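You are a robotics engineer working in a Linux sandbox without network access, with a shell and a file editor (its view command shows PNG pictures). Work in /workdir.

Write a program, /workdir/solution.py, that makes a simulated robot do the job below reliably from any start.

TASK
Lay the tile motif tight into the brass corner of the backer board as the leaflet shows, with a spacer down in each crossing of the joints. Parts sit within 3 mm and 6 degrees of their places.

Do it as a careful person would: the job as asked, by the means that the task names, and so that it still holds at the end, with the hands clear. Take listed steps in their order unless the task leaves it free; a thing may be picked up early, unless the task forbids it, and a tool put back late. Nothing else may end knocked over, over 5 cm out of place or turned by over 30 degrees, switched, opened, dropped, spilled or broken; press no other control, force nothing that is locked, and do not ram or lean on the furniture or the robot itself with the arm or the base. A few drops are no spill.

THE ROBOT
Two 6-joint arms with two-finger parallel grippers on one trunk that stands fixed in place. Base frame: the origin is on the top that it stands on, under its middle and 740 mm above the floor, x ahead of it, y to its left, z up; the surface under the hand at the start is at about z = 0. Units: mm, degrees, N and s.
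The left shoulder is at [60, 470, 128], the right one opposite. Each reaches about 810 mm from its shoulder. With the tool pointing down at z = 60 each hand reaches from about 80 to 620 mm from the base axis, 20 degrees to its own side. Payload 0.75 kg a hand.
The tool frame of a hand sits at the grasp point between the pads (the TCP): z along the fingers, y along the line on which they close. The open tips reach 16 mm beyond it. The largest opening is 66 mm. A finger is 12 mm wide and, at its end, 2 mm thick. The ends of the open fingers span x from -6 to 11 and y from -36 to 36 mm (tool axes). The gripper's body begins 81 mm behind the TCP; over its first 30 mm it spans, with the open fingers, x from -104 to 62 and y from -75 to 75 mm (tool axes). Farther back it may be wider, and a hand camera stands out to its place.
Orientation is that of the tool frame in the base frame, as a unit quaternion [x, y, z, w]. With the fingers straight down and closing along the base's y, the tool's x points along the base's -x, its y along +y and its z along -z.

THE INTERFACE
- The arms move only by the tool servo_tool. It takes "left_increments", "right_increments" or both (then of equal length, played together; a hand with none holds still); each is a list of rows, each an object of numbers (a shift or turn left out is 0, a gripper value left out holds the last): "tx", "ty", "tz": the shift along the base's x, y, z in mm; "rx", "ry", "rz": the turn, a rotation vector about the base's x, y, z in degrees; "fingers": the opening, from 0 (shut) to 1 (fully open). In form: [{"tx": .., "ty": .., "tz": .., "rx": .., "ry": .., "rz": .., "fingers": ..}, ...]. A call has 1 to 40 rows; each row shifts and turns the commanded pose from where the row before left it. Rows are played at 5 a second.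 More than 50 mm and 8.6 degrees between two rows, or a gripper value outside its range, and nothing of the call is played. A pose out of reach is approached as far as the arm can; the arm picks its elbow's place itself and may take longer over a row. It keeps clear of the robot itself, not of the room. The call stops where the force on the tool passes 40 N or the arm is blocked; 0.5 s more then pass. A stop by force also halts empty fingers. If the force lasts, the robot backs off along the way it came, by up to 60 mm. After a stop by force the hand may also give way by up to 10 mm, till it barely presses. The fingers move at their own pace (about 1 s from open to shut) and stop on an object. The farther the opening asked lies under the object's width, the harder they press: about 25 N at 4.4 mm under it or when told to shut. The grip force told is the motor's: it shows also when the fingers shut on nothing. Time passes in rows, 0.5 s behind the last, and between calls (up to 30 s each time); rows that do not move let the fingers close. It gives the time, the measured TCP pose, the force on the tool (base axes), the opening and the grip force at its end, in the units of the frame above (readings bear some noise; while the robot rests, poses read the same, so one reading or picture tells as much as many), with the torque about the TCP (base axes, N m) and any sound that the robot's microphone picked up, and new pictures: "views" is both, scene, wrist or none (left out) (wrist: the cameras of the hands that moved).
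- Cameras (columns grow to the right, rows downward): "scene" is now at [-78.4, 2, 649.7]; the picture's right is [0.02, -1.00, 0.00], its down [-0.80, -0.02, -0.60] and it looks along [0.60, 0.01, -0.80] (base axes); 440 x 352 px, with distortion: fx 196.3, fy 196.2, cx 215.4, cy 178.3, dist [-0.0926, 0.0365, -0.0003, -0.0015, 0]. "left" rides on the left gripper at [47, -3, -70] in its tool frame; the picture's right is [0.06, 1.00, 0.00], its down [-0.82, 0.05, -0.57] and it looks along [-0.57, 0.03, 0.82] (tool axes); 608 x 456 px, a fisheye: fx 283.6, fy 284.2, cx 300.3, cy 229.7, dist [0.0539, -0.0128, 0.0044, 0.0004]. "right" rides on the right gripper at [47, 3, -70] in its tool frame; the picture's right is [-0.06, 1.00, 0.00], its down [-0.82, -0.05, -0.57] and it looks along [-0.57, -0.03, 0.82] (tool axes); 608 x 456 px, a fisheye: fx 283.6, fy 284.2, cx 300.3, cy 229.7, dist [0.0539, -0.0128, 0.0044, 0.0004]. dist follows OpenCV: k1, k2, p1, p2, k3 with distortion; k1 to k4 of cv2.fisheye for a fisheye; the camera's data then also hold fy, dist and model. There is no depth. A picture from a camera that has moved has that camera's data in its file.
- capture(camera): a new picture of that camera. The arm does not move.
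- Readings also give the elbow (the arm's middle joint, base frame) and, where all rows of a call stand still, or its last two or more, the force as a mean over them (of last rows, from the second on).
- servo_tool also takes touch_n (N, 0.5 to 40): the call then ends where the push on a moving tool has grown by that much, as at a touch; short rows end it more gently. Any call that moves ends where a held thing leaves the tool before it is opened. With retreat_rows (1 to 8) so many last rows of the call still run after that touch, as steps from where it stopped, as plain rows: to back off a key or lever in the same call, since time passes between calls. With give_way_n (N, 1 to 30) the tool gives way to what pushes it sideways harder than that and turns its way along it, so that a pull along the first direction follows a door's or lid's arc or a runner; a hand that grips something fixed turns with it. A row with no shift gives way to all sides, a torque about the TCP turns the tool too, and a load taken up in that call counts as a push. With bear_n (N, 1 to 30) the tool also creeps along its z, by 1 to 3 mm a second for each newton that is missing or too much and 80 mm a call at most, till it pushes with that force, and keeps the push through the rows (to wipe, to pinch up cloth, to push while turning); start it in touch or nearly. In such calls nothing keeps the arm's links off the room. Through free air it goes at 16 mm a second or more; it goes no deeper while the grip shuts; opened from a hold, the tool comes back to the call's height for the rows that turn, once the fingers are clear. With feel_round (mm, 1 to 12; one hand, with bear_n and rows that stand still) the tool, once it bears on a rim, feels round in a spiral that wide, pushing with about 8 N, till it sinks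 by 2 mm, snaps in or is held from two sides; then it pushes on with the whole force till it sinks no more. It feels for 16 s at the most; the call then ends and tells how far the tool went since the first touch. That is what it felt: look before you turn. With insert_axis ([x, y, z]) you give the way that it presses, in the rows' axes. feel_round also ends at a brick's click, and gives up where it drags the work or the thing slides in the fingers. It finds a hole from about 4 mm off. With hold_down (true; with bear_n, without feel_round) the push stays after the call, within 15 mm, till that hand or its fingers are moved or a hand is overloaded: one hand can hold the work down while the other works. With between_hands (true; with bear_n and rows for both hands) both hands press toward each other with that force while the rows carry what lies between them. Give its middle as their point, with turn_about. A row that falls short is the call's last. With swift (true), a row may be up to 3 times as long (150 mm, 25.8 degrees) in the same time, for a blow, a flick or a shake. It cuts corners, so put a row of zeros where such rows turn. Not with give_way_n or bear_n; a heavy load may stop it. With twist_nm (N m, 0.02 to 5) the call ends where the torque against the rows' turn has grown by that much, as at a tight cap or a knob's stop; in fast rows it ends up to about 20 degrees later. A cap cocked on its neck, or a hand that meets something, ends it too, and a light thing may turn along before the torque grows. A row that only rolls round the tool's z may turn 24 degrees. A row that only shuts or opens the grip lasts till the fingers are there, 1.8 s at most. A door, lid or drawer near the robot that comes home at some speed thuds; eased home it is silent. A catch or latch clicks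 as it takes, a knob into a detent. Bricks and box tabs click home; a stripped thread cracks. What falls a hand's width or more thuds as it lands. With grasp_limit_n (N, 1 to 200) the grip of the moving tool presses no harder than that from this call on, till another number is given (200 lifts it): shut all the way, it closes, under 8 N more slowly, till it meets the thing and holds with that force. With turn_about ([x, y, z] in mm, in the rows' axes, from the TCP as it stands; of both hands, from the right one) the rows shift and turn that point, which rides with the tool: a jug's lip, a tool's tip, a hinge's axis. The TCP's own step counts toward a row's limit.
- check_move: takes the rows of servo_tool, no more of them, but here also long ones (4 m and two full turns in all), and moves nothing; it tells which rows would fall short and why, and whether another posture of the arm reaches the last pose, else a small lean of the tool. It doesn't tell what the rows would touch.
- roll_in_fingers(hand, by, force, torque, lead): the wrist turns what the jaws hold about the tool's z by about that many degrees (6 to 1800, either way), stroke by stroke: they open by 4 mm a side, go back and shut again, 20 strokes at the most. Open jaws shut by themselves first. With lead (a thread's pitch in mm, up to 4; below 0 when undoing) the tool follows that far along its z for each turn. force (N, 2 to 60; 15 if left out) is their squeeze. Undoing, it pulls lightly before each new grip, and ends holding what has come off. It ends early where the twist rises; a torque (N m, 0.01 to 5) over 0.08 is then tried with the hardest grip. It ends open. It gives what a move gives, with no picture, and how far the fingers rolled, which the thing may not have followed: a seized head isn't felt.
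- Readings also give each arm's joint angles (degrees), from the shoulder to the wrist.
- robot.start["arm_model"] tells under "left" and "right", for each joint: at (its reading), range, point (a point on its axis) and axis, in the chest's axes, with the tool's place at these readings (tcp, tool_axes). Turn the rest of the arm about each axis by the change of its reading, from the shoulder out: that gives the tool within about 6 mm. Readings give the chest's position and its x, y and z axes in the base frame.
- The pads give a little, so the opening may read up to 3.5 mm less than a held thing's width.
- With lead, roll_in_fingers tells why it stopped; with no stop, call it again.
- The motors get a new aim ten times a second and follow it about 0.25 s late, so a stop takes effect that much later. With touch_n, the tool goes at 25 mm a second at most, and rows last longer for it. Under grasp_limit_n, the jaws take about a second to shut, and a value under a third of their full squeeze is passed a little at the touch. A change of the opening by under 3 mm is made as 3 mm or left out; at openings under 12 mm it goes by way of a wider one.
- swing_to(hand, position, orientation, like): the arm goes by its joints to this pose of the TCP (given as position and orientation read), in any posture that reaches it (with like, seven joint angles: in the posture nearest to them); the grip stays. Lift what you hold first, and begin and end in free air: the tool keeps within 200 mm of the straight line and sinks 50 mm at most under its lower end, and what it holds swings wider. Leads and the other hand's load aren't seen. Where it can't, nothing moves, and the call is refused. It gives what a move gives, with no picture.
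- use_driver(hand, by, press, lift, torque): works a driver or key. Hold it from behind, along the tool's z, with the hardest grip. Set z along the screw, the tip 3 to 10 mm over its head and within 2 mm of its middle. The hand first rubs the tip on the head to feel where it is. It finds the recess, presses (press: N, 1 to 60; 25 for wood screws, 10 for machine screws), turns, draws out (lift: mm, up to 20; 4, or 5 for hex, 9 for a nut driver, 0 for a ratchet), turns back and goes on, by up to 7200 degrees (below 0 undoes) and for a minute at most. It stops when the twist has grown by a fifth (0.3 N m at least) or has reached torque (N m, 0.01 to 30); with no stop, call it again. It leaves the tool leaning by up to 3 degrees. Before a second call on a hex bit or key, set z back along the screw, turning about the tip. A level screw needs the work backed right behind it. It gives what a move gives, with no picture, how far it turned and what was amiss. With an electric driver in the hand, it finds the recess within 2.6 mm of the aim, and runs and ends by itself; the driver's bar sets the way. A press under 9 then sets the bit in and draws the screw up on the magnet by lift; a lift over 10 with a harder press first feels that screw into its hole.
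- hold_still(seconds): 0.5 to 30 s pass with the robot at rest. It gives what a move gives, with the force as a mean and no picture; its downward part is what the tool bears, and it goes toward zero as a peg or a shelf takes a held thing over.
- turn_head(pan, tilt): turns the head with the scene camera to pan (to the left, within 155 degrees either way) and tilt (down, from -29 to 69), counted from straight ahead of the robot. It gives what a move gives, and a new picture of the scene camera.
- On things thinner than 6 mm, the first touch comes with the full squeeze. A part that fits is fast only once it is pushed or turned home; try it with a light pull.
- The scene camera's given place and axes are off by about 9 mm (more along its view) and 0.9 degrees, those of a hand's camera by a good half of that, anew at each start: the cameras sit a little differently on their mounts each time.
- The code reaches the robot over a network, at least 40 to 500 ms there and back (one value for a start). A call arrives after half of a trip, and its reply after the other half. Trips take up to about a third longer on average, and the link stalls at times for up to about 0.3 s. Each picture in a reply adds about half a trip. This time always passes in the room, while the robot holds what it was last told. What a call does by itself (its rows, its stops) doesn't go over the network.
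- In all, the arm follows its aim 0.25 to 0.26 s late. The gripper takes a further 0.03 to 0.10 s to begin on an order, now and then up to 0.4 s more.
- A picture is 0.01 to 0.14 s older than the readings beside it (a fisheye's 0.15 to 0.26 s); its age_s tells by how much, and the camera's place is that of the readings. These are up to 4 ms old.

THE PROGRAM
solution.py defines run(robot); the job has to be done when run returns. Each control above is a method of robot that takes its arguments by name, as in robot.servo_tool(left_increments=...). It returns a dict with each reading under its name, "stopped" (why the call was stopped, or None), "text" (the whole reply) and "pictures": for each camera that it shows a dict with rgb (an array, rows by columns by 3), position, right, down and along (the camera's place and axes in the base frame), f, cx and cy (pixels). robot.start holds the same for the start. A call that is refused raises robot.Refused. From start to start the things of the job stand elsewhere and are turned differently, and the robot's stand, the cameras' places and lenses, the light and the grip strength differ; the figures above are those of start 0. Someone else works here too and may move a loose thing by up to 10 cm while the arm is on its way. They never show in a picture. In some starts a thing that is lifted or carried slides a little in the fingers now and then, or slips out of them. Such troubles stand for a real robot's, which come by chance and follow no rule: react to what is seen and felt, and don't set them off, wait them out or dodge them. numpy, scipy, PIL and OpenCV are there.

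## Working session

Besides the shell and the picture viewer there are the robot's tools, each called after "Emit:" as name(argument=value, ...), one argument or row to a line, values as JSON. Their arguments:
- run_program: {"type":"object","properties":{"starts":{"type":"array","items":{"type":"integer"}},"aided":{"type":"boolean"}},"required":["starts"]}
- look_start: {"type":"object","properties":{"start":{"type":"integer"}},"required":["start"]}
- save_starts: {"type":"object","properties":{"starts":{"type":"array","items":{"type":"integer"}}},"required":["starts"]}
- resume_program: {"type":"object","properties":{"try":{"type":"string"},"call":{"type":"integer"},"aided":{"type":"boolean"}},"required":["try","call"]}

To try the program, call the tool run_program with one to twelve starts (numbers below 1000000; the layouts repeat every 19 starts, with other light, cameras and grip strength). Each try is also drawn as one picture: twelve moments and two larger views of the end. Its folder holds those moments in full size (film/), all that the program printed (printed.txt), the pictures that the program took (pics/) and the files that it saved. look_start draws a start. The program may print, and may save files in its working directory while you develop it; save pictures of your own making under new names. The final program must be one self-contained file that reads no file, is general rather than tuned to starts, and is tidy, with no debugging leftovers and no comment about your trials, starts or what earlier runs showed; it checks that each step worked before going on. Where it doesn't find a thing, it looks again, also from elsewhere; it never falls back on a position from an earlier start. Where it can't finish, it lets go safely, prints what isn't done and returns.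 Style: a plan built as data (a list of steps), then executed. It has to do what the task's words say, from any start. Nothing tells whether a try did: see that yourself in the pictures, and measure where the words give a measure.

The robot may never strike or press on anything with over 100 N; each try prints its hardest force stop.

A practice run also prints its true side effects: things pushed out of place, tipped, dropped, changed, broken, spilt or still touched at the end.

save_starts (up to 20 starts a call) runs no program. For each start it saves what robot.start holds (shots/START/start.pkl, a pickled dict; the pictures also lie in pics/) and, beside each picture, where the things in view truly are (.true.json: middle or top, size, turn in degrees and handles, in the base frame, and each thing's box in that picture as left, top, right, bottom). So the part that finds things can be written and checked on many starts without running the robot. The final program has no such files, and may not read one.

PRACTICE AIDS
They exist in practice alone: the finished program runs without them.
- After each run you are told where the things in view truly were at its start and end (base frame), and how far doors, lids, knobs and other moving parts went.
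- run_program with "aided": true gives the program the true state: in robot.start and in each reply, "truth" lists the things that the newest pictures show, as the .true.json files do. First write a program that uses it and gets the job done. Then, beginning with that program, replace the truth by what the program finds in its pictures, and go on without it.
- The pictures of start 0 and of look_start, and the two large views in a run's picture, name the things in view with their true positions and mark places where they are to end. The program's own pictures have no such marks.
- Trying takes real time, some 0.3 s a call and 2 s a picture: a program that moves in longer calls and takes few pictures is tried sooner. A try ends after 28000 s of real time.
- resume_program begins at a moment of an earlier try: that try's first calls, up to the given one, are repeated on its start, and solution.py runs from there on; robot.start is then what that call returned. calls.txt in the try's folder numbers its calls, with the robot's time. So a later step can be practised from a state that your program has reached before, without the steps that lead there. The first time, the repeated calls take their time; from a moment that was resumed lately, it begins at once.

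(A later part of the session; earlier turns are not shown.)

Emit:
run_program(
  starts=[87,92,93,95,96,97,98,99],
  aided=true,
)

```text
start 87: the program ran to its end; ended at 1077 s after 463 calls; force stops 0; side effects: none; picture: runs/019_start87/film.png
truly, at the start (base frame, mm): backer board middle [314.0, 18.0, 18.0], turned -89.0 degrees; corner tile middle [221.0, 352.0, 17.0], turned 83.0 degrees; plain tile middle [386.0, 209.0, 17.0], turned -55.0 degrees; corner tile middle [342.0, 415.0, 16.0], turned 53.0 degrees; plain tile middle [305.0, 250.0, 17.0], turned -90.0 degrees; plain tile middle [150.0, 332.0, 14.0], turned -96.0 degrees; plain tile middle [230.0, -145.0, 29.0], turned -90.0 degrees; corner tile middle [234.0, 203.0, 17.0], turned -115.0 degrees; plain tile middle [230.0, -305.0, 29.0], turned -90.0 degrees; corner tile middle [230.0, -225.0, 29.0], turned 0.0 degrees; tile spacer middle [332.0, -175.0, 29.0], turned -90.0 degrees; tile spacer middle [332.0, -275.0, 29.0], turned -90.0 degrees; tile spacer middle [412.0, -175.0, 29.0], turned -90.0 degrees; tile spacer middle [358.0, -392.0, 10.0], turned -176.0 degrees; spacer parts board middle [300.0, -225.0, 12.0], turned -90.0 degrees; orange t-shirt middle [574.0, 9.0, 50.0], its own corners (two of the hem, then the upper outer ends) [[673.0, -34.0, 6.0], [640.0, -16.0, 5.0], [670.0, 49.0, 35.0], [670.0, 34.0, 8.0]], the middle of its top edge [515.0, 30.0, 82.0], 13% lying open
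truly, at the end (base frame, mm): backer board middle [314.0, 18.0, 18.0], turned -89.0 degrees; corner tile middle [366.0, 71.0, 31.0], turned -89.0 degrees; plain tile middle [367.0, 18.0, 31.0], turned -179.0 degrees; corner tile middle [260.0, 71.0, 31.0], turned 1.0 degrees; plain tile middle [313.0, 71.0, 31.0], turned 91.0 degrees; plain tile middle [313.0, 18.0, 31.0], turned 0.0 degrees; plain tile middle [315.0, -35.0, 31.0], turned -90.0 degrees; corner tile middle [261.0, -36.0, 31.0], turned 91.0 degrees; plain tile middle [261.0, 18.0, 31.0], turned -90.0 degrees; corner tile middle [368.0, -34.0, 31.0], turned -179.0 degrees; tile spacer middle [340.0, 45.0, 41.0], turned -1.0 degrees; tile spacer middle [341.0, -8.0, 41.0], turned 0.0 degrees; tile spacer middle [287.0, -8.0, 41.0], turned -180.0 degrees; tile spacer middle [287.0, 45.0, 41.0], turned 1.0 degrees; tile parts board middle [300.0, 295.0, 6.0], turned -90.0 degrees; spacer parts board middle [300.0, -225.0, 12.0], turned -90.0 degrees
drop 213 corner motif
lay the corner tile in row 3, column 3: test drop
drop 301 spacer gap
set spacer 2: test drop
drop 341 spacer gap
set spacer 3: test drop
drop 380 spacer far
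set spacer 4: test drop
The motif is laid and its spacers are set.

start 92: the program ran to its end; ended at 1337 s after 545 calls; force stops 0; side effects: none; picture: runs/019_start92/film.png
truly, at the start (base frame, mm): backer board middle [348.0, -20.0, 18.0], turned -93.0 degrees; corner tile middle [409.0, 157.0, 17.0], turned 67.0 degrees; plain tile middle [375.0, 363.0, 17.0], turned 81.0 degrees; corner tile middle [447.0, 321.0, 17.0], turned -134.0 degrees; plain tile middle [336.0, 207.0, 17.0], turned -94.0 degrees; plain tile middle [249.0, 347.0, 17.0], turned 8.0 degrees; plain tile middle [260.0, -210.0, 29.0], turned -95.0 degrees; corner tile middle [240.0, 191.0, 17.0], turned -138.0 degrees; plain tile middle [246.0, -370.0, 29.0], turned -95.0 degrees; corner tile middle [253.0, -290.0, 29.0], turned -5.0 degrees; tile spacer middle [359.0, -249.0, 29.0], turned -95.0 degrees; tile spacer middle [350.0, -349.0, 29.0], turned -95.0 degrees; tile spacer middle [439.0, -257.0, 29.0], turned -95.0 degrees; tile spacer middle [430.0, -356.0, 29.0], turned -95.0 degrees; tile parts board middle [334.0, 252.0, 6.0], turned -94.0 degrees; spacer parts board middle [323.0, -296.0, 12.0], turned -95.0 degrees
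truly, at the end (base frame, mm): backer board middle [348.0, -20.0, 18.0], turned -93.0 degrees; corner tile middle [404.0, 31.0, 31.0], turned -93.0 degrees; plain tile middle [295.0, -18.0, 31.0], turned -92.0 degrees; corner tile middle [292.0, -70.0, 31.0], turned 87.0 degrees; plain tile middle [350.0, 33.0, 31.0], turned 87.0 degrees; plain tile middle [348.0, -20.0, 31.0], turned 88.0 degrees; plain tile middle [345.0, -73.0, 31.0], turned -3.0 degrees; corner tile middle [297.0, 35.0, 31.0], turned -3.0 degrees; plain tile middle [401.0, -22.0, 31.0], turned 177.0 degrees; corner tile middle [399.0, -75.0, 31.0], turned 177.0 degrees; tile spacer middle [320.0, -45.0, 41.0], turned 177.0 degrees; tile spacer middle [376.0, 5.0, 41.0], turned -2.0 degrees; tile spacer middle [373.0, -48.0, 41.0], turned -91.0 degrees; tile spacer middle [322.0, 8.0, 41.0], turned -92.0 degrees; spacer parts board middle [322.0, -300.0, 12.0], turned -95.0 degrees; tile parts board middle [337.0, 250.0, 6.0], turned -95.0 degrees
truly, parts that move: cabinet jack release button slides from 0 (shut) to 3 (open) mm: -0 at the start, -0 to -0 on the way, -0 at the end
drop 229 corner motif
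lay the corner tile in row 3, column 3: test drop
drop 273 spacer gap
set spacer 1: test drop
set spacer 2: a spacer part is not where it was
drop 314 spacer gap
set spacer 2: test drop
set spacer 3: the fingers do not get down round a spacer part
set spacer 3: the fingers do not get down round a spacer part
set spacer 3: the fingers do not get down round a spacer part
set spacer 3: the fingers do not get down round a spacer part
drop 478 spacer gap
set spacer 4: test drop
The motif is laid and its spacers are set.

start 93: the program ran to its end; ended at 1294 s after 482 calls; force stops 0; side effects: none; picture: runs/019_start93/film.png
truly, at the start (base frame, mm): backer board middle [372.0, -21.0, 18.0], turned -93.0 degrees; corner tile middle [238.0, 207.0, 17.0], turned 79.0 degrees; plain tile middle [369.0, 355.0, 15.0], turned -73.0 degrees; corner tile middle [389.0, 261.0, 17.0], turned 2.0 degrees; plain tile middle [310.0, 201.0, 17.0], turned 153.0 degrees; plain tile middle [412.0, 167.0, 17.0], turned 83.0 degrees; plain tile middle [265.0, -186.0, 29.0], turned -90.0 degrees; corner tile middle [244.0, 365.0, 15.0], turned -136.0 degrees; plain tile middle [265.0, -346.0, 29.0], turned -90.0 degrees; corner tile middle [265.0, -266.0, 29.0], turned 0.0 degrees; tile spacer middle [499.0, -369.0, 10.0], turned -109.0 degrees; tile spacer middle [367.0, -316.0, 29.0], turned -90.0 degrees; tile spacer middle [447.0, -216.0, 29.0], turned -90.0 degrees; tile spacer middle [442.0, -396.0, 13.0], turned -157.0 degrees; tile parts board middle [322.0, 235.0, 6.0], turned -94.0 degrees; spacer parts board middle [335.0, -266.0, 12.0], turned -90.0 degrees
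truly, at the end (base frame, mm): backer board middle [373.0, -21.0, 18.0], turned -93.0 degrees; corner tile middle [318.0, -71.0, 31.0], turned 87.0 degrees; plain tile middle [319.0, -18.0, 31.0], turned 87.0 degrees; corner tile middle [322.0, 35.0, 31.0], turned -3.0 degrees; plain tile middle [375.0, 33.0, 31.0], turned -3.0 degrees; plain tile middle [373.0, -21.0, 31.0], turned -2.0 degrees; plain tile middle [371.0, -74.0, 31.0], turned -3.0 degrees; corner tile middle [428.0, 30.0, 31.0], turned -93.0 degrees; plain tile middle [426.0, -24.0, 31.0], turned 177.0 degrees; corner tile middle [423.0, -76.0, 31.0], turned 177.0 degrees; tile spacer middle [347.0, 7.0, 41.0], turned 89.0 degrees; tile spacer middle [346.0, -46.0, 41.0], turned -93.0 degrees; tile spacer middle [398.0, -49.0, 41.0], turned 177.0 degrees; tile spacer middle [401.0, 4.0, 41.0], turned -2.0 degrees; spacer parts board middle [334.0, -267.0, 12.0], turned -90.0 degrees; tile parts board middle [322.0, 235.0, 6.0], turned -94.0 degrees
drop 219 corner motif
lay the corner tile in row 3, column 3: test drop
drop 304 spacer gap
set spacer 2: test drop
drop 334 spacer gap
set spacer 3: test drop
set spacer 4: a spacer part is not where it was
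drop 408 spacer gap
set spacer 4: test drop
The motif is laid and its spacers are set.

start 95: the program ran to its end; ended at 1366 s after 506 calls; force stops 0; side effects: none; picture: runs/019_start95/film.png
truly, at the start (base frame, mm): backer board middle [302.0, -24.0, 18.0], turned -179.0 degrees; corner tile middle [386.0, 141.0, 16.0], turned 89.0 degrees; plain tile middle [458.0, 307.0, 17.0], turned -79.0 degrees; corner tile middle [377.0, 323.0, 17.0], turned -71.0 degrees; plain tile middle [463.0, 181.0, 17.0], turned 0.0 degrees; plain tile middle [221.0, 225.0, 17.0], turned 34.0 degrees; plain tile middle [264.0, -191.0, 29.0], turned -89.0 degrees; corner tile middle [224.0, 369.0, 17.0], turned 86.0 degrees; plain tile middle [266.0, -351.0, 29.0], turned -89.0 degrees; corner tile middle [265.0, -271.0, 29.0], turned 1.0 degrees; tile spacer middle [367.0, -219.0, 29.0], turned -89.0 degrees; tile spacer middle [408.0, -398.0, 13.0], turned -128.0 degrees; tile spacer middle [489.0, -240.0, 13.0], turned -134.0 degrees; tile spacer middle [448.0, -318.0, 29.0], turned -89.0 degrees; spacer parts board middle [335.0, -270.0, 12.0], turned -89.0 degrees; tile parts board middle [332.0, 258.0, 6.0], turned -90.0 degrees
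truly, at the end (base frame, mm): backer board middle [302.0, -24.0, 18.0], turned -179.0 degrees; corner tile middle [250.0, -79.0, 31.0], turned 91.0 degrees; plain tile middle [301.0, 29.0, 31.0], turned 1.0 degrees; corner tile middle [248.0, 28.0, 31.0], turned 1.0 degrees; plain tile middle [248.0, -25.0, 31.0], turned -89.0 degrees; plain tile middle [303.0, -24.0, 31.0], turned -88.0 degrees; plain tile middle [355.0, -23.0, 31.0], turned 91.0 degrees; corner tile middle [354.0, 30.0, 31.0], turned -89.0 degrees; plain tile middle [304.0, -78.0, 31.0], turned -179.0 degrees; corner tile middle [356.0, -77.0, 31.0], turned -179.0 degrees; tile spacer middle [276.0, -52.0, 41.0], turned 0.0 degrees; tile spacer middle [330.0, -50.0, 41.0], turned -89.0 degrees; tile spacer middle [275.0, 2.0, 41.0], turned -179.0 degrees; tile spacer middle [329.0, 3.0, 41.0], turned 1.0 degrees; spacer parts board middle [335.0, -270.0, 12.0], turned -89.0 degrees; tile parts board middle [332.0, 259.0, 6.0], turned -90.0 degrees
truly, parts that move: cabinet jack lifting plate slides from 0 (shut) to 200 (open) mm: -0 at the start, -0 to -0 on the way, -0 at the end; cabinet jack release button slides from 0 (shut) to 3 (open) mm: -0 at the start, -0 to -0 on the way, -0 at the end
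drop 201 teal motif
lay the teal tile in row 3, column 2: test drop
lay the teal tile in row 3, column 2: a teal part is not where it was
drop 339 spacer gap
set spacer 2: test drop
drop 367 spacer gap
set spacer 3: test drop
set spacer 4: the fingers missed a spacer part
set spacer 4: a spacer part is not where it was
drop 441 spacer motif
set spacer 4: test drop
The motif is laid and its spacers are set.

start 96: the program ran to its end; ended at 1259 s after 416 calls; force stops 0; side effects: none; picture: runs/019_start96/film.png
truly, at the start (base frame, mm): backer board middle [354.0, -21.0, 18.0], turned -89.0 degrees; corner tile middle [248.0, 354.0, 17.0], turned -2.0 degrees; plain tile middle [395.0, 371.0, 14.0], turned -109.0 degrees; corner tile middle [265.0, 279.0, 17.0], turned 65.0 degrees; plain tile middle [344.0, 157.0, 17.0], turned 137.0 degrees; plain tile middle [437.0, 146.0, 17.0], turned 60.0 degrees; plain tile middle [265.0, -196.0, 29.0], turned -96.0 degrees; corner tile middle [204.0, 198.0, 16.0], turned -107.0 degrees; plain tile middle [248.0, -355.0, 29.0], turned -96.0 degrees; corner tile middle [257.0, -276.0, 29.0], turned -6.0 degrees; tile spacer middle [364.0, -237.0, 29.0], turned -96.0 degrees; tile spacer middle [353.0, -336.0, 29.0], turned -96.0 degrees; tile spacer middle [443.0, -246.0, 29.0], turned -96.0 degrees; tile spacer middle [482.0, -305.0, 13.0], turned 19.0 degrees; spacer parts board middle [326.0, -283.0, 12.0], turned -96.0 degrees; tile parts board middle [348.0, 243.0, 6.0], turned -88.0 degrees
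truly, at the end (base frame, mm): backer board middle [354.0, -21.0, 18.0], turned -89.0 degrees; corner tile middle [302.0, -77.0, 31.0], turned 91.0 degrees; plain tile middle [300.0, -23.0, 31.0], turned 91.0 degrees; corner tile middle [406.0, 33.0, 31.0], turned -89.0 degrees; plain tile middle [353.0, 32.0, 31.0], turned -89.0 degrees; plain tile middle [354.0, -22.0, 31.0], turned 1.0 degrees; plain tile middle [355.0, -76.0, 31.0], turned -89.0 degrees; corner tile middle [299.0, 31.0, 31.0], turned 1.0 degrees; plain tile middle [407.0, -21.0, 31.0], turned -179.0 degrees; corner tile middle [409.0, -74.0, 31.0], turned -179.0 degrees; tile spacer middle [364.0, -237.0, 29.0], turned -96.0 degrees; tile spacer middle [353.0, -336.0, 29.0], turned -96.0 degrees; tile spacer middle [443.0, -246.0, 29.0], turned -96.0 degrees; tile spacer middle [326.0, 37.0, 47.0], turned 75.0 degrees; spacer parts board middle [326.0, -283.0, 12.0], turned -96.0 degrees; tile parts board middle [348.0, 243.0, 6.0], turned -88.0 degrees
truly, parts that move: cabinet jack release button slides from 0 (shut) to 3 (open) mm: -0 at the start, -0 to -0 on the way, -0 at the end
drop 176 corner motif
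lay the corner tile in row 3, column 1: test drop
drop 279 spacer motif
set spacer 1: test drop
set spacer 1: no spacer gets into the fingers
set spacer 1: no spacer gets into the fingers
set spacer 1: no spacer gets into the fingers
set spacer 1: no spacer gets into the fingers
set spacer 1: no spacer gets into the fingers
set spacer 1: no spacer gets into the fingers
Not done: set spacer 1; set spacer 2; set spacer 3; set spacer 4; close up the joints; check the motif

start 97: the program ran to its end; ended at 1380 s after 508 calls; force stops 0; side effects: none; picture: runs/019_start97/film.png
truly, at the start (base frame, mm): backer board middle [340.0, -15.0, 18.0], turned -90.0 degrees; corner tile middle [440.0, 200.0, 17.0], turned -90.0 degrees; plain tile middle [457.0, 275.0, 17.0], turned 123.0 degrees; corner tile middle [262.0, 371.0, 14.0], turned -43.0 degrees; plain tile middle [319.0, 168.0, 17.0], turned -132.0 degrees; plain tile middle [248.0, 268.0, 17.0], turned 150.0 degrees; plain tile middle [218.0, -266.0, 29.0], turned -72.0 degrees; corner tile middle [220.0, 143.0, 17.0], turned -51.0 degrees; plain tile middle [266.0, -418.0, 29.0], turned -72.0 degrees; corner tile middle [242.0, -342.0, 29.0], turned 18.0 degrees; tile spacer middle [324.0, -263.0, 29.0], turned -72.0 degrees; tile spacer middle [355.0, -359.0, 29.0], turned -72.0 degrees; tile spacer middle [401.0, -239.0, 29.0], turned -72.0 degrees; tile spacer middle [472.0, -424.0, 13.0], turned -50.0 degrees; spacer parts board middle [309.0, -321.0, 12.0], turned -72.0 degrees; tile parts board middle [350.0, 245.0, 6.0], turned -90.0 degrees
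truly, at the end (base frame, mm): backer board middle [340.0, -15.0, 18.0], turned -90.0 degrees; corner tile middle [393.0, 38.0, 31.0], turned -90.0 degrees; plain tile middle [286.0, -14.0, 31.0], turned -90.0 degrees; corner tile middle [287.0, -68.0, 31.0], turned 92.0 degrees; plain tile middle [339.0, 39.0, 31.0], turned 90.0 degrees; plain tile middle [340.0, -14.0, 31.0], turned 90.0 degrees; plain tile middle [340.0, -68.0, 31.0], turned 90.0 degrees; corner tile middle [286.0, 39.0, 31.0], turned 0.0 degrees; plain tile middle [393.0, -15.0, 31.0], turned 180.0 degrees; corner tile middle [393.0, -68.0, 31.0], turned -180.0 degrees; tile spacer middle [313.0, -40.0, 41.0], turned -90.0 degrees; tile spacer middle [366.0, -42.0, 41.0], turned -180.0 degrees; tile spacer middle [313.0, 12.0, 41.0], turned 0.0 degrees; tile spacer middle [367.0, 12.0, 41.0], turned 180.0 degrees; spacer parts board middle [309.0, -321.0, 12.0], turned -72.0 degrees; tile parts board middle [353.0, 242.0, 6.0], turned -91.0 degrees
truly, parts that move: cabinet jack release button slides from 0 (shut) to 3 (open) mm: -0 at the start, -0 to -0 on the way, -0 at the end
lay the blue tile in row 2, column 1: a blue part is not where it was
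drop 201 teal motif
lay the teal tile in row 3, column 2: test drop
drop 279 spacer motif
set spacer 1: test drop
drop 319 spacer gap
set spacer 2: test drop
drop 351 spacer gap
set spacer 3: test drop
set spacer 4: no spacer gets into the fingers
The motif is laid and its spacers are set.

start 98: the program ran to its end; ended at 1562 s after 574 calls; force stops 0; side effects: none; picture: runs/019_start98/film.png
truly, at the start (base frame, mm): backer board middle [306.0, 43.0, 18.0], turned -95.0 degrees; corner tile middle [384.0, 272.0, 17.0], turned 21.0 degrees; plain tile middle [389.0, 420.0, 14.0], turned 177.0 degrees; corner tile middle [295.0, 385.0, 17.0], turned 101.0 degrees; plain tile middle [228.0, 233.0, 17.0], turned -102.0 degrees; plain tile middle [153.0, 268.0, 15.0], turned -170.0 degrees; plain tile middle [217.0, -146.0, 29.0], turned -88.0 degrees; corner tile middle [375.0, 347.0, 17.0], turned 2.0 degrees; plain tile middle [222.0, -305.0, 29.0], turned -88.0 degrees; corner tile middle [219.0, -226.0, 29.0], turned 2.0 degrees; tile spacer middle [320.0, -172.0, 29.0], turned -88.0 degrees; tile spacer middle [323.0, -272.0, 29.0], turned -88.0 degrees; tile spacer middle [400.0, -170.0, 29.0], turned -88.0 degrees; tile spacer middle [403.0, -270.0, 29.0], turned -88.0 degrees; spacer parts board middle [289.0, -223.0, 12.0], turned -88.0 degrees; tile parts board middle [300.0, 295.0, 6.0], turned -90.0 degrees
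truly, at the end (base frame, mm): backer board middle [306.0, 43.0, 18.0], turned -95.0 degrees; corner tile middle [363.0, 92.0, 31.0], turned -95.0 degrees; plain tile middle [359.0, 39.0, 31.0], turned 176.0 degrees; corner tile middle [248.0, -6.0, 31.0], turned 87.0 degrees; plain tile middle [310.0, 96.0, 31.0], turned -5.0 degrees; plain tile middle [305.0, 44.0, 31.0], turned 85.0 degrees; plain tile middle [300.0, -10.0, 31.0], turned -96.0 degrees; corner tile middle [257.0, 100.0, 31.0], turned -5.0 degrees; plain tile middle [253.0, 48.0, 31.0], turned -6.0 degrees; corner tile middle [353.0, -13.0, 31.0], turned 175.0 degrees; tile spacer middle [281.0, 72.0, 41.0], turned -95.0 degrees; tile spacer middle [334.0, 68.0, 41.0], turned -5.0 degrees; tile spacer middle [276.0, 19.0, 41.0], turned -5.0 degrees; tile spacer middle [329.0, 15.0, 41.0], turned 175.0 degrees; tile parts board middle [300.0, 295.0, 6.0], turned -90.0 degrees; spacer parts board middle [289.0, -223.0, 12.0], turned -88.0 degrees
lay the teal tile in row 1, column 2: a teal tile does not lie as it did
lay the teal tile in row 1, column 2: a teal tile does not lie as it did
lay the corner tile in row 3, column 1: the left arm stopped short: stopped in row 6 (left hand): the held thing left the tool; the commanded pose is now the measured one
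lay the corner tile in row 3, column 3: the left arm stopped short: stopped in row 8 (left hand): the held thing left the tool; the commanded pose is now the measured one
drop 320 spacer motif
set spacer 1: test drop
set spacer 2: a spacer does not go into its crossing
set spacer 3: a spacer part is not where it was
drop 444 spacer motif
set spacer 3: test drop
drop 474 spacer gap
set spacer 4: test drop
The motif is laid and its spacers are set.

start 99: the program ran to its end; ended at 1613 s after 543 calls; force stops 0; side effects: none; picture: runs/019_start99/film.png
truly, at the start (base frame, mm): backer board middle [318.0, -81.0, 18.0], turned -89.0 degrees; corner tile middle [434.0, 197.0, 17.0], turned -17.0 degrees; plain tile middle [470.0, 315.0, 15.0], turned 84.0 degrees; corner tile middle [359.0, 275.0, 17.0], turned -81.0 degrees; plain tile middle [313.0, 181.0, 17.0], turned 75.0 degrees; plain tile middle [270.0, 319.0, 17.0], turned 136.0 degrees; plain tile middle [280.0, -245.0, 29.0], turned -90.0 degrees; corner tile middle [205.0, 142.0, 17.0], turned -42.0 degrees; plain tile middle [280.0, -405.0, 29.0], turned -90.0 degrees; corner tile middle [280.0, -325.0, 29.0], turned 0.0 degrees; tile spacer middle [382.0, -275.0, 29.0], turned -90.0 degrees; tile spacer middle [381.0, -453.0, 12.0], turned 56.0 degrees; tile spacer middle [571.0, -422.0, 10.0], turned 91.0 degrees; tile spacer middle [503.0, -332.0, 13.0], turned 125.0 degrees; spacer parts board middle [350.0, -325.0, 12.0], turned -90.0 degrees; tile parts board middle [344.0, 202.0, 6.0], turned -94.0 degrees
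truly, at the end (base frame, mm): backer board middle [318.0, -81.0, 18.0], turned -88.0 degrees; corner tile middle [370.0, -26.0, 31.0], turned -88.0 degrees; plain tile middle [265.0, -83.0, 31.0], turned 1.0 degrees; corner tile middle [266.0, -136.0, 31.0], turned 91.0 degrees; plain tile middle [317.0, -28.0, 31.0], turned -179.0 degrees; plain tile middle [318.0, -81.0, 31.0], turned -88.0 degrees; plain tile middle [320.0, -135.0, 31.0], turned 1.0 degrees; corner tile middle [373.0, -134.0, 31.0], turned -179.0 degrees; plain tile middle [372.0, -79.0, 31.0], turned 92.0 degrees; corner tile middle [263.0, -29.0, 31.0], turned 1.0 degrees; tile spacer middle [344.0, -53.0, 41.0], turned 92.0 degrees; tile spacer middle [462.0, -274.0, 28.0], turned 136.0 degrees; tile spacer middle [290.0, -56.0, 41.0], turned -87.0 degrees; tile spacer middle [346.0, -107.0, 41.0], turned -88.0 degrees; spacer parts board middle [351.0, -324.0, 12.0], turned -91.0 degrees; tile parts board middle [344.0, 202.0, 6.0], turned -94.0 degrees
truly, parts that move: cabinet jack release button slides from 0 (shut) to 3 (open) mm: -0 at the start, -0 to -0 on the way, -0 at the end; cabinet jack lifting plate slides from 0 (shut) to 200 (open) mm: -0 at the start, -0 to -0 on the way, -0 at the end; cabinet jack pump lever turns from 0 (shut) to 10 (open) degrees: -0 at the start, -0 to -0 on the way, -0 at the end
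drop 169 corner motif
lay the corner tile in row 3, column 1: test drop
drop 285 spacer gap
set spacer 1: test drop
set spacer 1: a spacer part is not where it was
drop 329 spacer gap
set spacer 2: test drop
set spacer 3: a spacer part is not where it was
set spacer 4: no spacer gets into the fingers
set spacer 4: no spacer gets into the fingers
set spacer 4: no spacer gets into the fingers
set spacer 4: no spacer gets into the fingers
set spacer 4: no spacer gets into the fingers
set spacer 4: no spacer gets into the fingers
set spacer 4: the fingers missed a spacer part
Not done: set spacer 4; close up the joints; check the motif
```

```bash
cd /workdir; ls; ls dev; wc -l src/*.py
```

```text
dev
old
pics
runs
shots
solution.py
src
start0
view
an1.py
an10.py
an11.py
an12.py
an13.py
an14.py
an15.py
an16.py
an17.py
an2.py
an3.py
an4.py
an5.py
an6.py
an7.py
an8.py
an9.py
build.py
cal.pkl
crop.py
dbg.py
ed.py
exp11.py
exp12.py
exp15.py
exp16.py
exp19.py
exp7.py
handeye.pkl
harness.py
kin.py
lg.py
lib0.py
lib1.py
m1.py
m2.py
m3.py
m4.py
mock.py
mon.py
mont.py
q1.py
q2.py
q3.py
q4.py
q5.py
r1.py
s1.py
s2.py
s3.py
s4.py
s5.py
s6.py
s7.py
s8.py
s9.py
t1.py
t2.py
t3.py
t4.py
t5.py
t6.py
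u1.py
u2.py
u3.py
u4.py
u5.py
u6.py
u7.py
v0.py
v1.py
v2.py
v3.py
v4.py
w1.py
w2.py
w3.py
w4.py
w5.py
w6.py
w7.py
w8.py
w9.py
x1.py
y1.py
y2.py
y3.py
y4.py
y5.py
y6.py
y7.py
y8.py
z1.py
z1s.py
z2.py
z3.py
z4.py
z5.py
z6.py
z7.py
z8.py
z9.py
   131 src/a_geometry.py
   438 src/b_vision.py
   282 src/c_things.py
   318 src/d_arm.py
   492 src/e_scene.py
   751 src/f_work.py
    38 src/g_plan.py
  2450 total
```

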